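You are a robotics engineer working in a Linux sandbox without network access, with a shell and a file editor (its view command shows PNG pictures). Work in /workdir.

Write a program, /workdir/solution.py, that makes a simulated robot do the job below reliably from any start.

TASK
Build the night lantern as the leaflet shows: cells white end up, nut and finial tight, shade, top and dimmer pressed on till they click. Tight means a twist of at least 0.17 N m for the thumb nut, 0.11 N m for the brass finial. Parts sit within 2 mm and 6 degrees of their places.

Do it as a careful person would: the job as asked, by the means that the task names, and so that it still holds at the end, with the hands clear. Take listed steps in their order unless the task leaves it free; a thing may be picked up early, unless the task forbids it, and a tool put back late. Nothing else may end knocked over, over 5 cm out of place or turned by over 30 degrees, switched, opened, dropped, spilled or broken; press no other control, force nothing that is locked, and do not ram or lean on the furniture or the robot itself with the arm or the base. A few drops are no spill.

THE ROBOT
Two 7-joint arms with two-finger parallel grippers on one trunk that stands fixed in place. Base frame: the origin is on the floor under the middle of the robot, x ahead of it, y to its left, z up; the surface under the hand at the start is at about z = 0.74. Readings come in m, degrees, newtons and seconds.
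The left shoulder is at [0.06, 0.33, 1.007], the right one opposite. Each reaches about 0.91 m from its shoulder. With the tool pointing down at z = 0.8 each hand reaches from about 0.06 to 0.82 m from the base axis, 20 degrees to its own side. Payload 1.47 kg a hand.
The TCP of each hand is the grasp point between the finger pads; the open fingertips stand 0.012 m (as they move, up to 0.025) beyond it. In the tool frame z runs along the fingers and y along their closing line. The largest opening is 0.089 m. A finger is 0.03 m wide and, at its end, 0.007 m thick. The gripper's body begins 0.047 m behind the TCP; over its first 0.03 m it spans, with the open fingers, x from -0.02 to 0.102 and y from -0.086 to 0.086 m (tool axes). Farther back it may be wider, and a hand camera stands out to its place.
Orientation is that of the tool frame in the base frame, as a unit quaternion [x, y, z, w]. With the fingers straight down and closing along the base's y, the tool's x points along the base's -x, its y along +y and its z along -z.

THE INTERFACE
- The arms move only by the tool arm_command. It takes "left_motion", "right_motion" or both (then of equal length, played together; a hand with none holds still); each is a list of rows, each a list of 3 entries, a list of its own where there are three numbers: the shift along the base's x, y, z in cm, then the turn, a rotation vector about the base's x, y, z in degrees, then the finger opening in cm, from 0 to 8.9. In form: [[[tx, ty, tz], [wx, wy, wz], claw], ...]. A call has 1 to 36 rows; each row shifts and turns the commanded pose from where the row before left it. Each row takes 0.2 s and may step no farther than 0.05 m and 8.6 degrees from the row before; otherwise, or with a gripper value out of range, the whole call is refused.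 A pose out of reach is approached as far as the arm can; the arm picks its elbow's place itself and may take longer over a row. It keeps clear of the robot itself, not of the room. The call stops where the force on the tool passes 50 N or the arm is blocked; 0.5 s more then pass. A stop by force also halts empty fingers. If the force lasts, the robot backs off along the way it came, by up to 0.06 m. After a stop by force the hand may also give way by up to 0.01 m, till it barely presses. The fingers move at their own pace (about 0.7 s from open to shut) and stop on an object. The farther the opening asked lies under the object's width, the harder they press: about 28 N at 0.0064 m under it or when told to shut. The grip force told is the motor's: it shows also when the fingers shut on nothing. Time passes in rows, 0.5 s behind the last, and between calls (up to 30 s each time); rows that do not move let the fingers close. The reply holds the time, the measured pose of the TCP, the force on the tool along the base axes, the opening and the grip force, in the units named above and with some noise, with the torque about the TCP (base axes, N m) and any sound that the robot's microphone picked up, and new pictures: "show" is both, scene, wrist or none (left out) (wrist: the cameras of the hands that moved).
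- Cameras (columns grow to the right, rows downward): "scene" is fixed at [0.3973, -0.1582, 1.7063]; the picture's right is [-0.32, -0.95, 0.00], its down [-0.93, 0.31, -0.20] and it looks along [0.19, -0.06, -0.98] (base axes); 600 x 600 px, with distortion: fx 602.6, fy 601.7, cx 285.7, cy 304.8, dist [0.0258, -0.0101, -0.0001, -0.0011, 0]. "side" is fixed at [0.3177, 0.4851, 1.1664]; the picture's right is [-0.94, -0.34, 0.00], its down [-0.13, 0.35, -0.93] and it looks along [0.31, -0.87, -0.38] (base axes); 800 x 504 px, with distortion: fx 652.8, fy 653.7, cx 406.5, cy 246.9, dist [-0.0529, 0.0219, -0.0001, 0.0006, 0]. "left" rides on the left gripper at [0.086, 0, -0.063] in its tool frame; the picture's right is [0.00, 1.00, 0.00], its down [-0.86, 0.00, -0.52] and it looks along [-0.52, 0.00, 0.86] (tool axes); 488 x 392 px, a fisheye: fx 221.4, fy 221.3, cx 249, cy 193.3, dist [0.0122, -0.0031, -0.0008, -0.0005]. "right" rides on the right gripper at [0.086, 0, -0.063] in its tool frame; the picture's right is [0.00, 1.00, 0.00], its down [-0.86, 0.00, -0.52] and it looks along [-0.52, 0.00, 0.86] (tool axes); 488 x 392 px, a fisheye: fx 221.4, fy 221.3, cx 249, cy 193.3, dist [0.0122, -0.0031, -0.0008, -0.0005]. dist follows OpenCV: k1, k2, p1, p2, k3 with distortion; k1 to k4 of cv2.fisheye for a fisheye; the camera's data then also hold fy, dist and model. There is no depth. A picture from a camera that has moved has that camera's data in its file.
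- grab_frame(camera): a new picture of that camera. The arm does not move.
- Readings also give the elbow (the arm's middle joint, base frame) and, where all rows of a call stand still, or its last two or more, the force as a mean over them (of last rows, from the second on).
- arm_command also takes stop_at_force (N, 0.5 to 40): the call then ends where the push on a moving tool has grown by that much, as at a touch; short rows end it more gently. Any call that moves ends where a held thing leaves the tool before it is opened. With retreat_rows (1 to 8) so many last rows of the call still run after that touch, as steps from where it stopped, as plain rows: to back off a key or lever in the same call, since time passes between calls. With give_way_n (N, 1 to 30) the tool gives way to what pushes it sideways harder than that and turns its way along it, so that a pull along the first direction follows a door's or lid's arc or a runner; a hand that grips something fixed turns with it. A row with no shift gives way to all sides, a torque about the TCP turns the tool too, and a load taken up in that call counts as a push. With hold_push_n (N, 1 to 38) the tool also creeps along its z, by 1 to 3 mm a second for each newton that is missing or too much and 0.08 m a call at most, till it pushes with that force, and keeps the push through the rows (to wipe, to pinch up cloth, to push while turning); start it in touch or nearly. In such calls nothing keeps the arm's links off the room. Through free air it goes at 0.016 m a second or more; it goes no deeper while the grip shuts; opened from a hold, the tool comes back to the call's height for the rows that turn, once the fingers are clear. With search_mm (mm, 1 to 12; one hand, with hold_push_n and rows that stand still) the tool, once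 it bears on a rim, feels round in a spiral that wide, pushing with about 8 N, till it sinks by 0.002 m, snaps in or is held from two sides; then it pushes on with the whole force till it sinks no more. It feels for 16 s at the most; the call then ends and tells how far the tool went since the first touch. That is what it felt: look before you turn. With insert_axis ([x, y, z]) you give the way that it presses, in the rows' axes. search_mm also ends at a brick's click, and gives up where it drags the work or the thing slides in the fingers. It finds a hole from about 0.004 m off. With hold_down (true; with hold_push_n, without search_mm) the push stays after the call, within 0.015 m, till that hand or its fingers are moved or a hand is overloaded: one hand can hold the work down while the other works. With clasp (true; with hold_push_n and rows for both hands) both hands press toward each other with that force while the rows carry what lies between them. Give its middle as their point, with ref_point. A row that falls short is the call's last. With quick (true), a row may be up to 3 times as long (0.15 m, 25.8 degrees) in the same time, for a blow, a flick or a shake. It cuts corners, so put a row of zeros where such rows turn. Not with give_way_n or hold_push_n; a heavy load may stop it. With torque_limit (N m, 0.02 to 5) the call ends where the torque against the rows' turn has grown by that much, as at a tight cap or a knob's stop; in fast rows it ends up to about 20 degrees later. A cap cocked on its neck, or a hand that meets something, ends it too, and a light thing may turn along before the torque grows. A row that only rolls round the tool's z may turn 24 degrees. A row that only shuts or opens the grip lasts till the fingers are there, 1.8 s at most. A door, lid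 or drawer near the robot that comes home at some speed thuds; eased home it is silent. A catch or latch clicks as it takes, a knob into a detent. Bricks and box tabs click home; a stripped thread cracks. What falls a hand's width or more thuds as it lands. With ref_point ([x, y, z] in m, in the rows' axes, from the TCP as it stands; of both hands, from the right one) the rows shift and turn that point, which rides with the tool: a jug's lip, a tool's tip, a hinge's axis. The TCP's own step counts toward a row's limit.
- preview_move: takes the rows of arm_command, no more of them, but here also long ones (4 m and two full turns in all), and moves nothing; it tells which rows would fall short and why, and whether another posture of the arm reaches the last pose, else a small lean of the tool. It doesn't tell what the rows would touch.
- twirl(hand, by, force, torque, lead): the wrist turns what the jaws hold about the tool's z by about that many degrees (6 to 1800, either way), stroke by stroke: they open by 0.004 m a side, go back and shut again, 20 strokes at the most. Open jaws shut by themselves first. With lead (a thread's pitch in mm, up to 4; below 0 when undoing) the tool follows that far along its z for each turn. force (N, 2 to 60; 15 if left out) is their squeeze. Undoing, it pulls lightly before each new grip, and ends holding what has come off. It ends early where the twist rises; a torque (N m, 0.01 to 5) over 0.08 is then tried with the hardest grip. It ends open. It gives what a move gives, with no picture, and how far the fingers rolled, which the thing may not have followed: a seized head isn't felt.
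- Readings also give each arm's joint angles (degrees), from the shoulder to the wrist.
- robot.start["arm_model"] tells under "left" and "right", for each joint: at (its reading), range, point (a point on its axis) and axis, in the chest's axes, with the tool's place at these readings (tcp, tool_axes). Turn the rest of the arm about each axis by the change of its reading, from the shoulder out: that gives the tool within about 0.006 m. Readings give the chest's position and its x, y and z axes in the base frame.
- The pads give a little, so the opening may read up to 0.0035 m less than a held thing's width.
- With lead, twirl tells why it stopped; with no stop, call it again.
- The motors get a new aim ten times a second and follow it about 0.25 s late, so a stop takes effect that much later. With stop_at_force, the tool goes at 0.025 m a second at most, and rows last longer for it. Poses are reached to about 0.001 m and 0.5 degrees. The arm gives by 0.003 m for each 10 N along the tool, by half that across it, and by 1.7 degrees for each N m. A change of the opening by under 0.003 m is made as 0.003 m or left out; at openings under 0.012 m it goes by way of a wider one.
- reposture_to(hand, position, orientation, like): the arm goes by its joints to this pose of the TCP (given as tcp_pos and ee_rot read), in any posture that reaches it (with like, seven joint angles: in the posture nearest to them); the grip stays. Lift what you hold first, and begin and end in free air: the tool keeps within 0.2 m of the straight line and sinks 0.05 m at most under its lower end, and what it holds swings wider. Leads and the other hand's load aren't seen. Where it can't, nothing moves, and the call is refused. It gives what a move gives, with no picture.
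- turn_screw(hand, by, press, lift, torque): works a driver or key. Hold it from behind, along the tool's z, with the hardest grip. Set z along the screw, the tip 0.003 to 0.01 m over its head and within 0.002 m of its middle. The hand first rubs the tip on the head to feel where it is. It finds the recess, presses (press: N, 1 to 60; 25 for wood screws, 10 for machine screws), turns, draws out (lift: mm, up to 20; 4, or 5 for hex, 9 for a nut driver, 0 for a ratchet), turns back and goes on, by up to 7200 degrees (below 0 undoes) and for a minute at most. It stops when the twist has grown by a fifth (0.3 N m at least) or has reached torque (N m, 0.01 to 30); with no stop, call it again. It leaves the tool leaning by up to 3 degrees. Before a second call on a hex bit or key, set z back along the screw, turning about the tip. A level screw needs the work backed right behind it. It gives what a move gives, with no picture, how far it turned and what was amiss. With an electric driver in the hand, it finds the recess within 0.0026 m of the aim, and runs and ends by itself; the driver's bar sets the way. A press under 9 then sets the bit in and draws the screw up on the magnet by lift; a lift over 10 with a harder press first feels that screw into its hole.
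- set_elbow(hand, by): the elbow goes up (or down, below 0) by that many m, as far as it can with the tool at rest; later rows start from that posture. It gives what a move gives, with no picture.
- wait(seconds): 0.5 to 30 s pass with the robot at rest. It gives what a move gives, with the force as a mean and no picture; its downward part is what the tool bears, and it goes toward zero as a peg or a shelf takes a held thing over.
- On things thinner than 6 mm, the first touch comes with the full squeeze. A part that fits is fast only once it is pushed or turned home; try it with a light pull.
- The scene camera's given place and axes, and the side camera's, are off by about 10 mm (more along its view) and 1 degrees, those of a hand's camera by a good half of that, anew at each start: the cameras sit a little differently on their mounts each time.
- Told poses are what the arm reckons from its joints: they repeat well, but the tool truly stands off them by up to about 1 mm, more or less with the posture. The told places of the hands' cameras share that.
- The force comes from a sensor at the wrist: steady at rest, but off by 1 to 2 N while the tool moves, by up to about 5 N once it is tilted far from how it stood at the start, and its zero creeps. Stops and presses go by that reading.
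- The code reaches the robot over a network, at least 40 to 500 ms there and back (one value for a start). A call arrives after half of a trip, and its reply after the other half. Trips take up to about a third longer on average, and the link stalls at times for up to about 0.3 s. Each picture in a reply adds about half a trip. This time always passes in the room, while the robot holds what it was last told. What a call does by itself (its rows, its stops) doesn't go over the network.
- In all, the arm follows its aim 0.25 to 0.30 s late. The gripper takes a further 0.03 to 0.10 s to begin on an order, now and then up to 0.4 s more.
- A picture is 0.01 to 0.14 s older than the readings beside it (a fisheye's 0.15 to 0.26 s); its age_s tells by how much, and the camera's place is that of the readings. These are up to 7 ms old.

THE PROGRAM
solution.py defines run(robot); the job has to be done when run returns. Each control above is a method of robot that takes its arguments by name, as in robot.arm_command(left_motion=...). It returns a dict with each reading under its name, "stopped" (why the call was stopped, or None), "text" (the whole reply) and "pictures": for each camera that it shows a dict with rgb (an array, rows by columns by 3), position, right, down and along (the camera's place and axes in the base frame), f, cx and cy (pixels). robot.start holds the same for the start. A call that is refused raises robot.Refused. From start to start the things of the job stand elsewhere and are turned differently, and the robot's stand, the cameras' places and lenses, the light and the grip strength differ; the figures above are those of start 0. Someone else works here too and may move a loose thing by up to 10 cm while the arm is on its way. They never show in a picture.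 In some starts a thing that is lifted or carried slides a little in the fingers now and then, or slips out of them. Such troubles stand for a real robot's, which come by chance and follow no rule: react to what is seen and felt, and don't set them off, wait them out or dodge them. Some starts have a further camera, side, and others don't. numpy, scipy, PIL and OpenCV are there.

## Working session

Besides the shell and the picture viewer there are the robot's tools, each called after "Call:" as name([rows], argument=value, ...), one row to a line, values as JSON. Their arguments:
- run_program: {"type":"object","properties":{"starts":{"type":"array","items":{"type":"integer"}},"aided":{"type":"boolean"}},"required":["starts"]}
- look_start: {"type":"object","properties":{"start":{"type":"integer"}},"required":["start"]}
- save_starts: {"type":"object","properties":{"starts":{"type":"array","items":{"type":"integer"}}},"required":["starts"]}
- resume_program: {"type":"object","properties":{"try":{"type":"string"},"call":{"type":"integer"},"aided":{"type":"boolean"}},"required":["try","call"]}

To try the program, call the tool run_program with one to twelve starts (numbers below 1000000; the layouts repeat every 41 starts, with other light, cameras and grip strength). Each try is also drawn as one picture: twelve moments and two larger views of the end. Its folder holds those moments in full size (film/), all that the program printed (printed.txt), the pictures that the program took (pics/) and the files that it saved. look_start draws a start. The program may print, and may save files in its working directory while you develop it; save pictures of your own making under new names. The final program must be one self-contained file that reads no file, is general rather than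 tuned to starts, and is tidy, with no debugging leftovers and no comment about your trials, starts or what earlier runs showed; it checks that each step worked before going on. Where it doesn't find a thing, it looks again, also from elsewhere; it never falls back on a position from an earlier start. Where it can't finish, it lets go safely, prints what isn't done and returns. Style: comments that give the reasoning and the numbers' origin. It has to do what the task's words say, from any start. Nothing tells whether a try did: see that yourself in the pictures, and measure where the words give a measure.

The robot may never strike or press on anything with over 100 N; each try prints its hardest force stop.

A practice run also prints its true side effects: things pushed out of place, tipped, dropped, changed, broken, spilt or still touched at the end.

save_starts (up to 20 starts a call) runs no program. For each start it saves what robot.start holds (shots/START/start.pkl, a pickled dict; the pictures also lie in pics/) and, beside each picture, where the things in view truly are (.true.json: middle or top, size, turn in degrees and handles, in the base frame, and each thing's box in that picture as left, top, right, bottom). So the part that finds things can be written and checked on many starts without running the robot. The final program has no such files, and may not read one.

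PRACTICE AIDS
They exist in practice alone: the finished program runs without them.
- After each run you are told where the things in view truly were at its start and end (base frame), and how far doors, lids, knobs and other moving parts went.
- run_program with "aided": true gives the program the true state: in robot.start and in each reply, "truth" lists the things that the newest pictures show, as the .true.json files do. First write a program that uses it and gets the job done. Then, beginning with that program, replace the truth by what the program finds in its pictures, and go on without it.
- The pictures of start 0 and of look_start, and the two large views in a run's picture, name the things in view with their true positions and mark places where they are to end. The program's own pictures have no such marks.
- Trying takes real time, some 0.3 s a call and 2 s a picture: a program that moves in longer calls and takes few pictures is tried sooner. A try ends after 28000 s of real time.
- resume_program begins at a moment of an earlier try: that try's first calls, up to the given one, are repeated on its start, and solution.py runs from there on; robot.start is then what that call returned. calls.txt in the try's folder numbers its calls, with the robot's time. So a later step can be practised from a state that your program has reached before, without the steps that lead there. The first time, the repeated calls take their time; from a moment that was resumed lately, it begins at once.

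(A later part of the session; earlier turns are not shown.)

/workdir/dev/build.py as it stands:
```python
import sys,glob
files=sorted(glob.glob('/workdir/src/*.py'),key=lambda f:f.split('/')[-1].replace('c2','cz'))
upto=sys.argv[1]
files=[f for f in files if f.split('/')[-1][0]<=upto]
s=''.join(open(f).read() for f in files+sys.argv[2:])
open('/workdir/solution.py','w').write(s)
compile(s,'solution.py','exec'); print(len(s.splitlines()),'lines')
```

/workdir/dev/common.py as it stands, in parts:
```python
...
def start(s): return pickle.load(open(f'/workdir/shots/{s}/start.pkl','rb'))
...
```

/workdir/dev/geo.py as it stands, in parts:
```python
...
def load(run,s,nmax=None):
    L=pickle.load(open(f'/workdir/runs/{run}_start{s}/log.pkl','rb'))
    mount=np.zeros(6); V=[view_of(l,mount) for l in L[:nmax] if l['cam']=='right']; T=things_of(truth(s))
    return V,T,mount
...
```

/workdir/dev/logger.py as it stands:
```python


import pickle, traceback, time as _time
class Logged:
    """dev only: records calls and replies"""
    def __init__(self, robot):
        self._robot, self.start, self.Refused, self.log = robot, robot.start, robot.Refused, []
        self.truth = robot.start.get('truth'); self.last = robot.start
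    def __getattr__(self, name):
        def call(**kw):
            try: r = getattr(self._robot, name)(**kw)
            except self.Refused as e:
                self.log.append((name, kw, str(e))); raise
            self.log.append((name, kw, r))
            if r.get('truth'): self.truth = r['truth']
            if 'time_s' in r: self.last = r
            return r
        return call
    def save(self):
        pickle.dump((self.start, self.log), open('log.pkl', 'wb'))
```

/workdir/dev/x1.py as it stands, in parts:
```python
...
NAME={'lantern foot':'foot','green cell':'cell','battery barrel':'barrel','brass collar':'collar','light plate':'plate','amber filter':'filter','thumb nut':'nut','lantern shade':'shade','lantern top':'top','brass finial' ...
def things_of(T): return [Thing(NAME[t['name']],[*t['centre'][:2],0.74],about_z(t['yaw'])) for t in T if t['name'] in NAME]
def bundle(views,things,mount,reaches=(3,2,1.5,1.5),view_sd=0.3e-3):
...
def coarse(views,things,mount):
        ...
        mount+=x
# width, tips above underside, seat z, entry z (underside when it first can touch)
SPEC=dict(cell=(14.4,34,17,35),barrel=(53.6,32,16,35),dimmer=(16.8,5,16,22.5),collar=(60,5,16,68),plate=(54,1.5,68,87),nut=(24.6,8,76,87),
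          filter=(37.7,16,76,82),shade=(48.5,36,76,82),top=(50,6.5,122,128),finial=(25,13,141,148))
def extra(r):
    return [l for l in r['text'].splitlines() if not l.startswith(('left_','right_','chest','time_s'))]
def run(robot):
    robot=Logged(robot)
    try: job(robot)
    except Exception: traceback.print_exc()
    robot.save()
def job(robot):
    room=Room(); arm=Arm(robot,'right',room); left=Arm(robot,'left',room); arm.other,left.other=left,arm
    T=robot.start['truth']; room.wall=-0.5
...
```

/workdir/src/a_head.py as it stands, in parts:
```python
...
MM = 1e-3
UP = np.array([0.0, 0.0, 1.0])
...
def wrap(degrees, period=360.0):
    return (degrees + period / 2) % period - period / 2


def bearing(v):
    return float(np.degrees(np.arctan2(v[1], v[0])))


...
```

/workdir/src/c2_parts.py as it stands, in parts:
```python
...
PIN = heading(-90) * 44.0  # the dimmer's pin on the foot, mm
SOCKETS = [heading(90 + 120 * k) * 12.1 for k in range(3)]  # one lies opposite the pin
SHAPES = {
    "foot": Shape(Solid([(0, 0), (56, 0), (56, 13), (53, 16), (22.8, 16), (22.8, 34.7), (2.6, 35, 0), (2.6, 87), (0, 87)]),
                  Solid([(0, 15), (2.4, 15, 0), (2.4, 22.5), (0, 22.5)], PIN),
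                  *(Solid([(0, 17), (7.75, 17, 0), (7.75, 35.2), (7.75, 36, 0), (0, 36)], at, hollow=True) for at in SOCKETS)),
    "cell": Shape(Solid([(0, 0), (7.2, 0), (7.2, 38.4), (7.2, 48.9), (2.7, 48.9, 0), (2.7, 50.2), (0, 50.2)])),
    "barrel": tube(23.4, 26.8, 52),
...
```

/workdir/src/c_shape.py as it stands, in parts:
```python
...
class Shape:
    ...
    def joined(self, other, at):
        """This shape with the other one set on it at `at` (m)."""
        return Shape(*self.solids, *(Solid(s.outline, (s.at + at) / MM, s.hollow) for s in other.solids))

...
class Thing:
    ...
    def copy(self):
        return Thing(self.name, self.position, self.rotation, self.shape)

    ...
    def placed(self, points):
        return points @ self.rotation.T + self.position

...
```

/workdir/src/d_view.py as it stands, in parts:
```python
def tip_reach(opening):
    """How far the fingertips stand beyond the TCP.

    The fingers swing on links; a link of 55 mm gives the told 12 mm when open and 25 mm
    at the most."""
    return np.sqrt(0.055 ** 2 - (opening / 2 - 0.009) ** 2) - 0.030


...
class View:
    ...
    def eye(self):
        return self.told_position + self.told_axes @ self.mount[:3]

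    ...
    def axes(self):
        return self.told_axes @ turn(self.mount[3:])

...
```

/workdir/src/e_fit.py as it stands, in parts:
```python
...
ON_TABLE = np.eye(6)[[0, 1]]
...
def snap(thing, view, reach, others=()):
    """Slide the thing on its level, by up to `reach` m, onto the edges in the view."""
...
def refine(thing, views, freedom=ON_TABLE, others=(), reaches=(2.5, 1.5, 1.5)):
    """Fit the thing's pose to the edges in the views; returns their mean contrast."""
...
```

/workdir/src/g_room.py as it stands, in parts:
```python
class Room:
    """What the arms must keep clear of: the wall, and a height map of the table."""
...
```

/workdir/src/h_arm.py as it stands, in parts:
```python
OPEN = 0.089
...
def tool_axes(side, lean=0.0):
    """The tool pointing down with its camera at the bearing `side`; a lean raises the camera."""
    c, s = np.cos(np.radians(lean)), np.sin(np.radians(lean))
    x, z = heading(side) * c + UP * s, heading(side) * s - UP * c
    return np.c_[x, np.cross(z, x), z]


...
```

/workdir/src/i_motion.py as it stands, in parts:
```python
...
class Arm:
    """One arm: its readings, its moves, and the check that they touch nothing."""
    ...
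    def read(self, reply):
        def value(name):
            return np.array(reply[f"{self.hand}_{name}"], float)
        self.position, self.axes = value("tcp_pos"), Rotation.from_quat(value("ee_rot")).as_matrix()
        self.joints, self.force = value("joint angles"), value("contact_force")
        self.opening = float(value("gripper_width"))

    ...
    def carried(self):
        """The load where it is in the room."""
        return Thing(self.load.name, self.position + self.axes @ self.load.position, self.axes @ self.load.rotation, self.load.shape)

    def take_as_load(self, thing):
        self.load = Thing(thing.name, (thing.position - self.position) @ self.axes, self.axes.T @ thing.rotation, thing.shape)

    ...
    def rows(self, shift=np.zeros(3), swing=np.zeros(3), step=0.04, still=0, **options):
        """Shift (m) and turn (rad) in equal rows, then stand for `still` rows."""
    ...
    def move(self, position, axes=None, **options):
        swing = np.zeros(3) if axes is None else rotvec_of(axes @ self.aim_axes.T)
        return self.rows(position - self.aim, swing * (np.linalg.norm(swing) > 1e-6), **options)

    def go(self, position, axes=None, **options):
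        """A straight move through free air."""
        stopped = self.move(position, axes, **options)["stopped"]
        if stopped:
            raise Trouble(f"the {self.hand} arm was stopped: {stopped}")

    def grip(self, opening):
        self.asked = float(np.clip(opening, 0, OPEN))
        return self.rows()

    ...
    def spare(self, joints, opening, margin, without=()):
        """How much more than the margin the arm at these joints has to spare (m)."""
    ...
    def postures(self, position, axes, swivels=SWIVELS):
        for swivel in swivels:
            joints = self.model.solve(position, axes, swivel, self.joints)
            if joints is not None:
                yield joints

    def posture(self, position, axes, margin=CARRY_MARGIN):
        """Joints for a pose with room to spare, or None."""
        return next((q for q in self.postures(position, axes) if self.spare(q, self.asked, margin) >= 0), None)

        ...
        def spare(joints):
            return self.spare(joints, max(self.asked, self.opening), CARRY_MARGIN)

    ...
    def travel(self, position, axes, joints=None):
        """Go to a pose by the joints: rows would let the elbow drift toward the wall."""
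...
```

```bash
cd /workdir; python3 - <<'EOF'
s=open('dev/x1.py').read()
head=s[:s.index('# width, tips')]
open('dev/xhead.py','w').write(head+'''
def extra(r):
    return [l[:150] for l in r['text'].splitlines() if not l.startswith(('left_','right_','chest','time_s','right joints','left joints','stopped in'))]
def run(robot):
    robot=Logged(robot)
    try: job(robot)
    except Exception: traceback.print_exc()
    robot.save()
''')
open('dev/x3.py','w').write('''
SPEC=dict(cell=(14.4,34,16,35),barrel=(53.6,32,16,35),dimmer=(16.8,4,16,22.5),collar=(60,2,16,68),plate=(54,2,68,87),nut=(24.6,8,76,87),
          filter=(37.7,16,76,82),shade=(48.5,36,76,82),top=(50,6.5,122,128),finial=(25,13,141,148))
def job(robot):
    room=Room(); arm=Arm(robot,'right',room); left=Arm(robot,'left',room); arm.other,left.other=left,arm
    T=robot.start['truth']; room.wall=-0.5
    room.things=things=things_of(T); foot=things[0]
    tags=[]
    def look(tag):
        v=arm.look(); tags.append((tag,len(robot.log))); pickle.dump(tags,open('tags.pkl','wb')); return v
    left.travel(np.array([0.33,0.42,1.08]),tool_axes(270))
    views=[]
    for x,y,z,side,lean in [(.42,-.33,1.0,180,0),(.62,-.33,0.95,180,15),(.62,-.1,0.98,230,15),(.45,-.05,0.92,280,-10),(.42,-.25,0.9,340,10),(.55,-.3,0.92,30,0),(.6,-.15,0.92,70,10),(.45,-.15,0.92,110,0)]:
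        arm.travel(np.array([x,y,z]),tool_axes(side,lean)); views.append(look('survey'))
    coarse(views,things,arm.mount); print('rms',bundle(views,things,arm.mount),arm.mount*1e3)
    local=[]
    for side in (110,20,290,200):
        arm.travel(np.r_[foot.position[:2],0.86],tool_axes(side)); local.append(look('local'))
    print('rms',bundle(views+local,things,arm.mount),arm.mount*1e3)
    refine(foot,local,np.eye(6)[[0,1,2,5]]); print('foot',foot.position*1e3,bearing(foot.rotation[:,0]))
    def tell(tag,r,base=None):
        z=(arm.carried().position-foot.position)*1e3 if arm.load else None
        print('   ',tag,len(robot.log),'t',r['time_s'],'part',z,'F',arm.force,'M',r['right_moment'],'w',round(arm.opening*1e3,1),r['right_grasp_force'],(r['stopped'] or '')[:90].replace('the force on the tool changed by as much as was asked; the c','TOUCH'),extra(r))
    cells=[t for t in things if t.name=='cell']
    order=[(c,SOCKETS[k]) for k,c in enumerate(cells)]+[(next(t for t in things if t.name==n),PIN if n=='dimmer' else np.zeros(3)) for n in('barrel','dimmer','collar','plate','nut','filter','shade','top','finial')]
    for t,at in order:
        w,tips,seat,entry=np.array(SPEC[t.name])*MM; n=t.name
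        print(n,'call',len(robot.log))
        opening=min(OPEN,w+0.012); out=bearing(foot.rotation@at) if at.any() else 20.
        offset={'cell':-7*MM,'dimmer':-5*MM}.get(n,0)
        if n=='collar': out=bearing(foot.rotation@PIN)
        if abs(wrap(out-147))<25:
            if n=='dimmer': out=147+np.sign(wrap(out-147))*26
            else: out+=180; offset=-offset
        arm.grip(opening)
        for attempt in range(2):
            M={}
            for side in range(0,360,15):
                ax=tool_axes(side); p=t.position+UP*(tips+tip_reach(w))-ax[:,0]*offset
                for q in arm.postures(p,ax,(50,)):
                    M[side]=next((m for m in (0.012,0.008,0.005,0.003) if arm.spare(q,opening,m,(t,))>=0),0)
            s1,s2=max(((a,b%360) for a in M for b in(a+90,a-90) if b%360 in M and abs(wrap(a-147)-wrap(b-147))<100),key=lambda k:min(M[k[0]],M[k[1]])*1e4-abs(wrap(k[1]-147)+180*(0)-wrap(out-147))*0.01)
            ax=tool_axes(s1); hover=t.position+UP*(t.shape.height+0.05)-ax[:,0]*0.086
            while arm.posture(hover,ax) is None and hover[2]<1: hover[2]+=0.01; hover+=ax[:,0]*0.005
            arm.travel(hover,ax); v=look(n+' over'); p0=t.position.copy()
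            tt=[x for x in things_of(robot.truth) if x.name==n]; tt=min(tt,key=lambda x:np.linalg.norm(x.position-t.position))
            if np.linalg.norm(tt.position-t.position)<0.003: break
            print('moved!'); t.position=tt.position
        others=[u for u in things if u is not t]
        snap(t,v,0.003,others); c=refine(t,[v],ON_TABLE,others); print('   look',s1,s2,M[s1],M[s2],(t.position-p0)*1e3,c); p0=t.position.copy()
        for k,side in enumerate((s1,s2)):
            ax=tool_axes(side); p=t.position+UP*(tips+tip_reach(w))-ax[:,0]*offset
            arm.travel(p+UP*(t.shape.height-tips+0.025),ax); look(n+' above')
            arm.go(p); look(n+' open')
            r=arm.grip(w-0.007); look(n+' grip')
            t.position=t.position-arm.axes[:,1]*((t.position-arm.position)@arm.axes[:,1]); t.position[2]=0.74
            if k==0: arm.grip(opening); arm.go(p+UP*(t.shape.height-tips+0.025))
        print('   mech - vision',(t.position-p0)*1e3)
        arm.take_as_load(t); things.remove(t); tell('grip',r)
        arm.go(arm.aim+UP*0.08); v=look(n+' held')
        h=arm.carried(); h0=h.position.copy(); c=refine(h,[v],np.c_[arm.axes.T[[0,1]],np.zeros((2,3))]); print('   in hand xy',(h.position-h0)@arm.axes*1e3,c,'load',arm.load.position*1e3)
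        def tcp(z): return foot.placed(at*MM+UP*z)-ax@arm.load.position
        top=foot.shape.height; vs=[]
        for side in ((out+180,out) if abs(wrap(out+180-147))>22 else (out+140,out)):
            ax=tool_axes(side); arm.travel(np.r_[foot.position[:2],tcp(top+0.025)[2]],ax); vs.append(look(n+' stack'))
        p0=foot.position.copy(); c=refine(foot,vs,np.eye(6)[[0,1,5]],[]); print('   foot seen',(foot.position-p0)*1e3,c)
        arm.go(tcp(top+0.025))
        pre=entry+0.003
        arm.go(tcp(pre),step=0.02); v=look(n+' hover'); tell('hover',robot.last)
        end=seat-0.004 if n!='collar' else 0.021
        z=pre
        for tries in range(3):
            r=arm.move(tcp(max(end,entry-0.005)),step=0.001,stop_at_force=2.5); tell('enter',r); look(n+' enter')
            z=(arm.carried().position-foot.position)[2]
            if not r['stopped'] or z<entry-0.003 or n in('nut','finial'): break
            r=arm.rows(still=10,hold_push_n=3,search_mm=3); tell('search',r); look(n+' searched')
            z=(arm.carried().position-foot.position)[2]
            if z<entry-0.0015: break
            arm.go(arm.aim+UP*0.005)
        if z>end+0.006 and n not in('nut','finial'): r=arm.rows(UP*(end-z),step=0.003,stop_at_force=5); tell('down',r)
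        if n in('nut','finial'):
            r=arm.rows(still=5,hold_push_n=3); tell('push',r)
            for k in range(10):
                r=arm.call('twirl',hand='right',by=360,force=15,torque=0.24 if n=='nut' else 0.16,lead=1.5); tell('twirl',r)
                arm.asked=arm.opening; arm.aim,arm.aim_axes=arm.position,arm.axes; look(n+' twirl')
                print('   truth',[(x['centre'],x['foot_top_z'],x['tilt'],x['yaw']) for x in robot.truth if NAME.get(x['name']) in(n,'foot')])
                if 'tight' in r['text'] or 'twist' in r['text'] or r['stopped']: break
        elif n!='collar':
            for f in (6,10,14,18,22,26,30) if n in('shade','top','dimmer') else (4,):
                r=arm.rows(still=6,hold_push_n=f); tell(f'push{f}',r)
                if 'heard' in r['text']: break
        v=look(n+' seated')
        r=arm.grip(w+0.008); tell('open',r); arm.load=None
        foot.shape=foot.shape.joined(SHAPES[n],at*MM+UP*seat)
        arm.go(np.r_[arm.position[:2],0.74+foot.shape.height+0.05]); v=look(n+' done')
        print('   truth',[(x['name'],x['centre'],x['foot_top_z'],x['tilt'],x['yaw']) for x in robot.truth if NAME.get(x['name']) in(n,'foot') and np.linalg.norm(np.array(x['centre'][:2])-foot.position[:2])<0.07])
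''')
EOF
python3 dev/build.py i dev/logger.py dev/xhead.py dev/x3.py
```

```text
940 lines
```

Call:
run_program(starts=[16,18,11], aided=true)

```text
start 16: the program ran to its end; ended at 1035 s after 474 calls; force stops 0; side effects: none; picture: runs/010_start16/film.png
truly, at the start (base frame, m): lantern foot middle [0.458, -0.243, 0.783], turned 81.0 degrees; green cell middle [0.372, 0.01, 0.765], turned 98.0 degrees; green cell middle [0.415, -0.138, 0.765], turned -58.0 degrees; green cell middle [0.462, -0.108, 0.765], turned -73.0 degrees; battery barrel middle [0.657, -0.078, 0.766], turned -101.0 degrees; brass collar middle [0.351, 0.092, 0.746], turned 169.0 degrees; light plate middle [0.547, 0.017, 0.747], turned -106.0 degrees; amber filter middle [0.7, -0.158, 0.757], turned 10.0 degrees; thumb nut middle [0.576, -0.194, 0.748], turned -147.0 degrees; lantern shade middle [0.343, -0.341, 0.766], turned 12.0 degrees; lantern top middle [0.555, -0.086, 0.753], turned 154.0 degrees; brass finial middle [0.681, -0.329, 0.754], turned 2.0 degrees; dimmer cap middle [0.641, -0.252, 0.747], turned -23.0 degrees; foremast middle [0.575, 0.165, 0.771], turned -90.0 degrees; anchor winch middle [0.475, 0.165, 0.747], turned -90.0 degrees; deck crane middle [0.475, 0.25, 0.755], turned -90.0 degrees
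truly, at the end (base frame, m): lantern foot middle [0.457, -0.244, 0.783], turned 80.0 degrees; green cell middle [0.445, -0.242, 0.781], turned 103.0 degrees; green cell middle [0.461, -0.256, 0.781], turned -53.0 degrees; green cell middle [0.465, -0.235, 0.781], turned -69.0 degrees; battery barrel middle [0.457, -0.245, 0.782], turned -97.0 degrees; brass collar middle [0.457, -0.245, 0.762], turned 173.0 degrees; light plate middle [0.458, -0.244, 0.815], turned -102.0 degrees; amber filter middle [0.458, -0.244, 0.834], turned 14.0 degrees; thumb nut middle [0.457, -0.244, 0.825], turned -153.0 degrees; lantern shade middle [0.458, -0.244, 0.843], turned 14.0 degrees; lantern top middle [0.458, -0.244, 0.876], turned 154.0 degrees; brass finial middle [0.458, -0.244, 0.895], turned 9.0 degrees; dimmer cap middle [0.5, -0.252, 0.764], turned -28.0 degrees; crane tower middle [0.475, 0.33, 0.755], turned -90.0 degrees; model hull middle [0.565, 0.406, 0.802], turned -90.0 degrees; deck crane middle [0.475, 0.25, 0.755], turned -90.0 degrees
.57 -85.04   0.08] F [-0.7  0.   0.1] M [-0.01, -0.08, -0.03] w 24.8 22.0  []
   in hand xy [-1.32  0.67 -0.  ] 0.32099661231040955 load [ 0.07  0.   37.7 ]
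   foot seen [-0.05 -0.31  0.  ] 0.37766762101859375
    hover 455 t 861.6 part [ -0.24   0.09 150.88] F [-0.5 -0.3 -0.2] M [0.03, -0.07, -0.02] w 24.8 22.1  []
    enter 456 t 863.5 part [  0.44   0.9  147.38] F [1.  1.4 0. ] M [0.1, -0.09, -0.02] w 24.8 22.0 stopped in row 6 (right hand): the force on the tool changed by as much as was asked; the  []
    push 458 t 866.2 part [  0.43   0.88 147.38] F [0.6 1.9 2.3] M [0.11, -0.06, -0.02] w 24.8 21.4  []
    twirl 459 t 885.0 part [  0.37   0.4  146.28] F [-0.5 -0.2  0.1] M [0.0, -0.08, -0.01] w 37.5 0.0  ['fingers rolled: 360.0', 'strokes: 3']
   truth [([0.458, -0.244, 0.783], [0.74, 0.827], 0, 80.0), ([0.458, -0.244, 0.9], [0.886, 0.914], 0, 8.0)]
    twirl 461 t 912.7 part [  1.15   1.18 145.78] F [-0.2 -0.6  0.2] M [0.07, -0.03, -0.01] w 37.5 0.1  ['fingers rolled: 360.0', 'strokes: 3']
   truth [([0.458, -0.244, 0.783], [0.74, 0.827], 0, 80.0), ([0.458, -0.244, 0.899], [0.885, 0.913], 0, 8.0)]
    twirl 463 t 940.1 part [  0.     0.88 145.38] F [-0.5 -0.5  0.4] M [0.05, -0.08, -0.02] w 37.5 0.1  ['fingers rolled: 360.0', 'strokes: 3']
   truth [([0.458, -0.244, 0.783], [0.74, 0.827], 0, 80.0), ([0.458, -0.244, 0.898], [0.884, 0.912], 0, 8.0)]
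    twirl 465 t 967.8 part [  0.53   1.17 143.98] F [-0.5 -0.5  0.2] M [0.05, -0.09, -0.02] w 37.5 0.0  ['fingers rolled: 360.0', 'strokes: 3']
   truth [([0.457, -0.244, 0.783], [0.74, 0.827], 0, 80.0), ([0.458, -0.244, 0.897], [0.883, 0.911], 0, 8.0)]
    twirl 467 t 995.6 part [  0.89   1.3  142.78] F [-0.4 -0.5  0.3] M [0.05, -0.06, -0.02] w 37.5 0.1  ['fingers rolled: 360.0', 'strokes: 3']
   truth [([0.457, -0.244, 0.783], [0.74, 0.827], 0, 80.0), ([0.458, -0.244, 0.896], [0.882, 0.91], 0, 9.0)]
    twirl 469 t 1030.3 part [ -0.22   0.57 141.69] F [-0.6 -0.6  0.6] M [0.06, -0.11, -0.02] w 37.5 0.0 the twist at the wrist rose to the torque asked for ['fingers rolled: 311.0', 'strokes: 4', 'stopped: the twist at the wrist rose to the torque asked for']
   truth [([0.457, -0.244, 0.783], [0.74, 0.827], 0, 80.0), ([0.458, -0.244, 0.895], [0.881, 0.909], 0, 9.0)]
    open 472 t 1033.4 part [ -0.22   0.57 141.69] F [-0.6 -0.6  0.5] M [0.07, -0.1, -0.02] w 32.5 0.1  []
   truth [('lantern foot', [0.457, -0.244, 0.783], [0.74, 0.827], 0, 80.0), ('brass finial', [0.458, -0.244, 0.895], [0.881, 0.909], 0, 9.0)]

start 18: the program ran to its end; ended at 786 s after 356 calls; force stops 0; side effects: none; picture: runs/010_start18/film.png
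truly, at the start (base frame, m): lantern foot middle [0.577, -0.163, 0.783], turned -92.0 degrees; green cell middle [0.351, -0.098, 0.765], turned -108.0 degrees; green cell middle [0.47, -0.14, 0.765], turned -76.0 degrees; green cell middle [0.369, -0.149, 0.765], turned 63.0 degrees; battery barrel middle [0.482, 0.06, 0.766], turned -161.0 degrees; brass collar middle [0.428, -0.081, 0.746], turned -1.0 degrees; light plate middle [0.712, -0.163, 0.747], turned 90.0 degrees; amber filter middle [0.418, -0.21, 0.757], turned -86.0 degrees; thumb nut middle [0.384, -0.274, 0.748], turned 91.0 degrees; lantern shade middle [0.62, -0.418, 0.766], turned -28.0 degrees; lantern top middle [0.525, -0.31, 0.753], turned 9.0 degrees; brass finial middle [0.638, -0.257, 0.754], turned 49.0 degrees; dimmer cap middle [0.56, 0.037, 0.747], turned -163.0 degrees; anchor winch middle [0.475, 0.165, 0.747], turned -90.0 degrees; foremast middle [0.575, 0.165, 0.771], turned -90.0 degrees; deck crane middle [0.475, 0.25, 0.755], turned -90.0 degrees
truly, at the end (base frame, m): lantern foot middle [0.576, -0.161, 0.783], turned -174.0 degrees; green cell middle [0.577, -0.174, 0.781], turned 168.0 degrees; green cell middle [0.585, -0.155, 0.781], turned -160.0 degrees; green cell middle [0.564, -0.156, 0.781], turned -20.0 degrees; battery barrel middle [0.576, -0.162, 0.782], turned 122.0 degrees; brass collar middle [0.576, -0.162, 0.762], turned -99.0 degrees; light plate middle [0.576, -0.162, 0.815], turned 12.0 degrees; amber filter middle [0.576, -0.161, 0.834], turned -83.0 degrees; thumb nut middle [0.576, -0.161, 0.825], turned -101.0 degrees; lantern shade middle [0.62, -0.418, 0.766], turned -28.0 degrees; lantern top middle [0.525, -0.31, 0.753], turned 9.0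 degrees; brass finial middle [0.638, -0.257, 0.754], turned 49.0 degrees; dimmer cap middle [0.571, -0.118, 0.764], turned 122.0 degrees; lantern leaflet middle [0.881, -0.21, 0.873], turned -84.0 degrees; foremast middle [0.575, 0.165, 0.771], turned -90.0 degrees; crane tower middle [0.475, 0.33, 0.755], turned -90.0 degrees
.03, -0.01] w 35.2 0.0  ['fingers rolled: 360.0', 'strokes: 3']
   truth [([0.577, -0.163, 0.783], [0.74, 0.827], 0, -92.0), ([0.577, -0.163, 0.825], [0.817, 0.833], 0, 87.0)]
    twirl 314 t 708.8 part [-0.63  0.71 74.32] F [0.3 0.  0.2] M [0.03, 0.05, -0.01] w 35.2 0.1 the twist at the wrist rose to the torque asked for ['fingers rolled: 203.0', 'strokes: 4', 'stopped: the twist at the wrist rose to the torque asked for']
   truth [([0.576, -0.161, 0.783], [0.74, 0.827], 0, -174.0), ([0.576, -0.161, 0.825], [0.817, 0.833], 0, -101.0)]
    open 317 t 712.5 part [-0.63  0.61 74.32] F [ 0.4 -0.1  0.1] M [0.05, 0.06, -0.01] w 32.5 0.1  []
   truth [('lantern foot', [0.576, -0.161, 0.783], [0.74, 0.827], 0, -174.0), ('thumb nut', [0.576, -0.161, 0.825], [0.817, 0.833], 0, -101.0)]
filter call 319
   look 105 15 0.012 0.012 [ 0.06 -0.52  0.  ] 0.437727153301239
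   mech - vision [-0.17 -0.13 -0.  ]
    grip 337 t 743.0 part [-160.65  -47.54    0.02] F [ 0.2 -0.3  0.1] M [0.06, 0.07, -0.01] w 36.9 16.2  []
   in hand xy [-0.12  0.16  0.  ] 0.3390131890773773 load [ 0.14 -0.   40.6 ]
   foot seen [0.33 0.21 0.  ] 0.19368962948286955
    hover 346 t 761.6 part [ 0.09  0.05 85.22] F [ 0.2 -0.2  0.3] M [0.06, 0.02, 0.01] w 36.9 16.5  []
    enter 347 t 763.9 part [-0.01  0.05 81.72] F [ 0.3 -0.2  0.7] M [0.06, 0.07, 0.0] w 36.9 16.0 stopped in row 7 (right hand): the force on the tool changed by as much as was asked; the  []
    search 349 t 776.8 part [-3.31  2.09 76.62] F [ 0.7 -0.4  0.8] M [0.07, 0.05, 0.0] w 36.5 16.0 stopped in row 10 (right hand): it sank and bears again, or is held from two sides; the co ['the right tool went since the first touch: [-0.0037, 0.0018, -0.005]']
    push4 351 t 779.8 part [-3.11  2.06 76.62] F [-0.7 -0.2  3.8] M [0.09, 0.14, 0.01] w 36.5 15.5  []
    open 353 t 782.1 part [-3.11  1.96 74.12] F [ 0.  -0.3  0.2] M [0.08, 0.01, 0.0] w 46.0 0.1  []
   truth [('lantern foot', [0.576, -0.161, 0.783], [0.74, 0.827], 0, -174.0), ('amber filter', [0.576, -0.161, 0.834], [0.817, 0.851], 0, -83.0)]
shade call 355
Traceback (most recent call last):
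  File "solution.py", line 842, in run
    try: job(robot)
         ~~~^^^^^^^
  File "solution.py", line 889, in job
    arm.travel(hover,ax); v=look(n+' over'); p0=t.position.copy()
    ~~~~~~~~~~^^^^^^^^^^
  File "solution.py", line 759, in travel
    raise Trouble(f"the {self.hand} hand has no room at {position.round(3)}")
<run_path>.Trouble: the right hand has no room at [ 0.62 -0.42  1.  ]

start 11: the program ran to its end; ended at 890 s after 458 calls; force stops 0; side effects: none; picture: runs/010_start11/film.png
truly, at the start (base frame, m): lantern foot middle [0.603, -0.107, 0.783], turned -78.0 degrees; green cell middle [0.41, -0.057, 0.765], turned -20.0 degrees; green cell middle [0.479, -0.073, 0.765], turned -70.0 degrees; green cell middle [0.513, -0.118, 0.765], turned -83.0 degrees; battery barrel middle [0.411, 0.062, 0.766], turned -158.0 degrees; brass collar middle [0.603, 0.017, 0.746], turned -57.0 degrees; light plate middle [0.73, -0.19, 0.747], turned -130.0 degrees; amber filter middle [0.435, -0.222, 0.757], turned -150.0 degrees; thumb nut middle [0.417, -0.111, 0.748], turned -77.0 degrees; lantern shade middle [0.656, -0.303, 0.766], turned -160.0 degrees; lantern top middle [0.457, -0.35, 0.753], turned 153.0 degrees; brass finial middle [0.541, -0.43, 0.754], turned 79.0 degrees; dimmer cap middle [0.593, -0.205, 0.747], turned 164.0 degrees; foremast middle [0.575, 0.165, 0.771], turned -90.0 degrees; anchor winch middle [0.475, 0.165, 0.747], turned -90.0 degrees; deck crane middle [0.475, 0.25, 0.755], turned -90.0 degrees
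truly, at the end (base frame, m): lantern foot middle [0.603, -0.108, 0.783], turned -78.0 degrees; green cell middle [0.615, -0.105, 0.781], turned -23.0 degrees; green cell middle [0.595, -0.1, 0.781], turned -75.0 degrees; green cell middle [0.599, -0.12, 0.781], turned -72.0 degrees; battery barrel middle [0.603, -0.108, 0.782], turned -154.0 degrees; brass collar middle [0.603, -0.108, 0.762], turned -73.0 degrees; light plate middle [0.603, -0.108, 0.815], turned -126.0 degrees; amber filter middle [0.603, -0.108, 0.834], turned -145.0 degrees; thumb nut middle [0.603, -0.108, 0.825], turned -144.0 degrees; lantern shade middle [0.603, -0.108, 0.843], turned -155.0 degrees; lantern top middle [0.603, -0.108, 0.876], turned 157.0 degrees; brass finial middle [0.541, -0.43, 0.754], turned 79.0 degrees; dimmer cap middle [0.549, -0.177, 0.747], turned 139.0 degrees; crane tower middle [0.475, 0.33, 0.755], turned -90.0 degrees; model hull middle [0.565, 0.406, 0.802], turned -90.0 degrees; deck crane middle [0.475, 0.25, 0.755], turned -90.0 degrees
right hand): the force on the tool changed by as much as was asked; the  []
    search 427 t 823.8 part [ -0.54  -0.59 128.47] F [0.6 1.  0.7] M [0.0, -0.01, 0.0] w 49.0 25.1 stopped in row 10 (right hand): it sank and bears again, or is held from two sides; the co ['the right tool went since the first touch: [-0.0005, -0.0009, 0.0001]']
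    enter 430 t 827.5 part [ -0.23  -0.85 128.37] F [ 0.1 -0.1  0.4] M [0.02, 0.01, 0.01] w 49.0 25.1 stopped in row 7 (right hand): the force on the tool changed by as much as was asked; the  []
    search 432 t 841.9 part [ -0.72  -0.69 128.37] F [1.9 1.3 0.3] M [0.02, -0.05, -0.01] w 49.0 25.0 stopped in row 10 (right hand): it sank and bears again, or is held from two sides; the co ['the right tool went since the first touch: [-0.0006, 0.0, 0.0001]']
    enter 435 t 845.1 part [ -0.48  -0.9  131.57] F [ 0.2  0.6 -1.1] M [0.05, -0.01, -0.01] w 49.0 25.2 stopped in row 5 (right hand): the force on the tool changed by as much as was asked; the  []
    search 437 t 863.5 part [ -0.51   0.44 128.27] F [ 0.7 -2.6  2.8] M [-0.02, -0.03, 0.0] w 49.0 25.1  ['the right tool went since the first touch: [-0.0005, 0.0014, -0.0001]']
    down 440 t 866.5 part [ -0.5    0.48 128.37] F [ 1.5 -2.1  0.1] M [-0.03, -0.05, 0.0] w 49.0 24.7 stopped in row 3 (right hand): the force on the tool changed by as much as was asked; the  []
    push6 441 t 868.2 part [ -0.18   0.68 128.27] F [-0.1 -3.9  4.9] M [-0.08, -0.01, 0.01] w 49.0 25.2  []
    push10 442 t 870.1 part [  0.18   0.8  127.97] F [-1.7 -4.3  9.5] M [-0.05, 0.05, 0.01] w 49.0 25.2  []
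    push14 443 t 871.9 part [  0.08  -0.   127.07] F [-4.1 -4.3 13.2] M [-0.09, 0.08, 0.01] w 49.0 25.1  ['heard: snap']
    open 445 t 874.1 part [  0.45   0.25 126.67] F [-0.4 -0.1 -0.1] M [0.02, -0.05, 0.0] w 58.5 0.1  []
   truth [('lantern foot', [0.603, -0.108, 0.783], [0.74, 0.827], 0, -78.0), ('lantern top', [0.603, -0.108, 0.876], [0.863, 0.889], 0, 157.0)]
finial call 447
   look 90 0 0.012 0.008 [0.2  0.25 0.  ] 0.47338607907295227
Traceback (most recent call last):
  File "solution.py", line 842, in run
    try: job(robot)
         ~~~^^^^^^^
  File "solution.py", line 897, in job
    arm.travel(p+UP*(t.shape.height-tips+0.025),ax); look(n+' above')
    ~~~~~~~~~~^^^^^^^^^^^^^^^^^^^^^^^^^^^^^^^^^^^^^
  File "solution.py", line 759, in travel
    raise Trouble(f"the {self.hand} hand has no room at {position.round(3)}")
<run_path>.Trouble: the right hand has no room at [ 0.54 -0.43  0.82]
```

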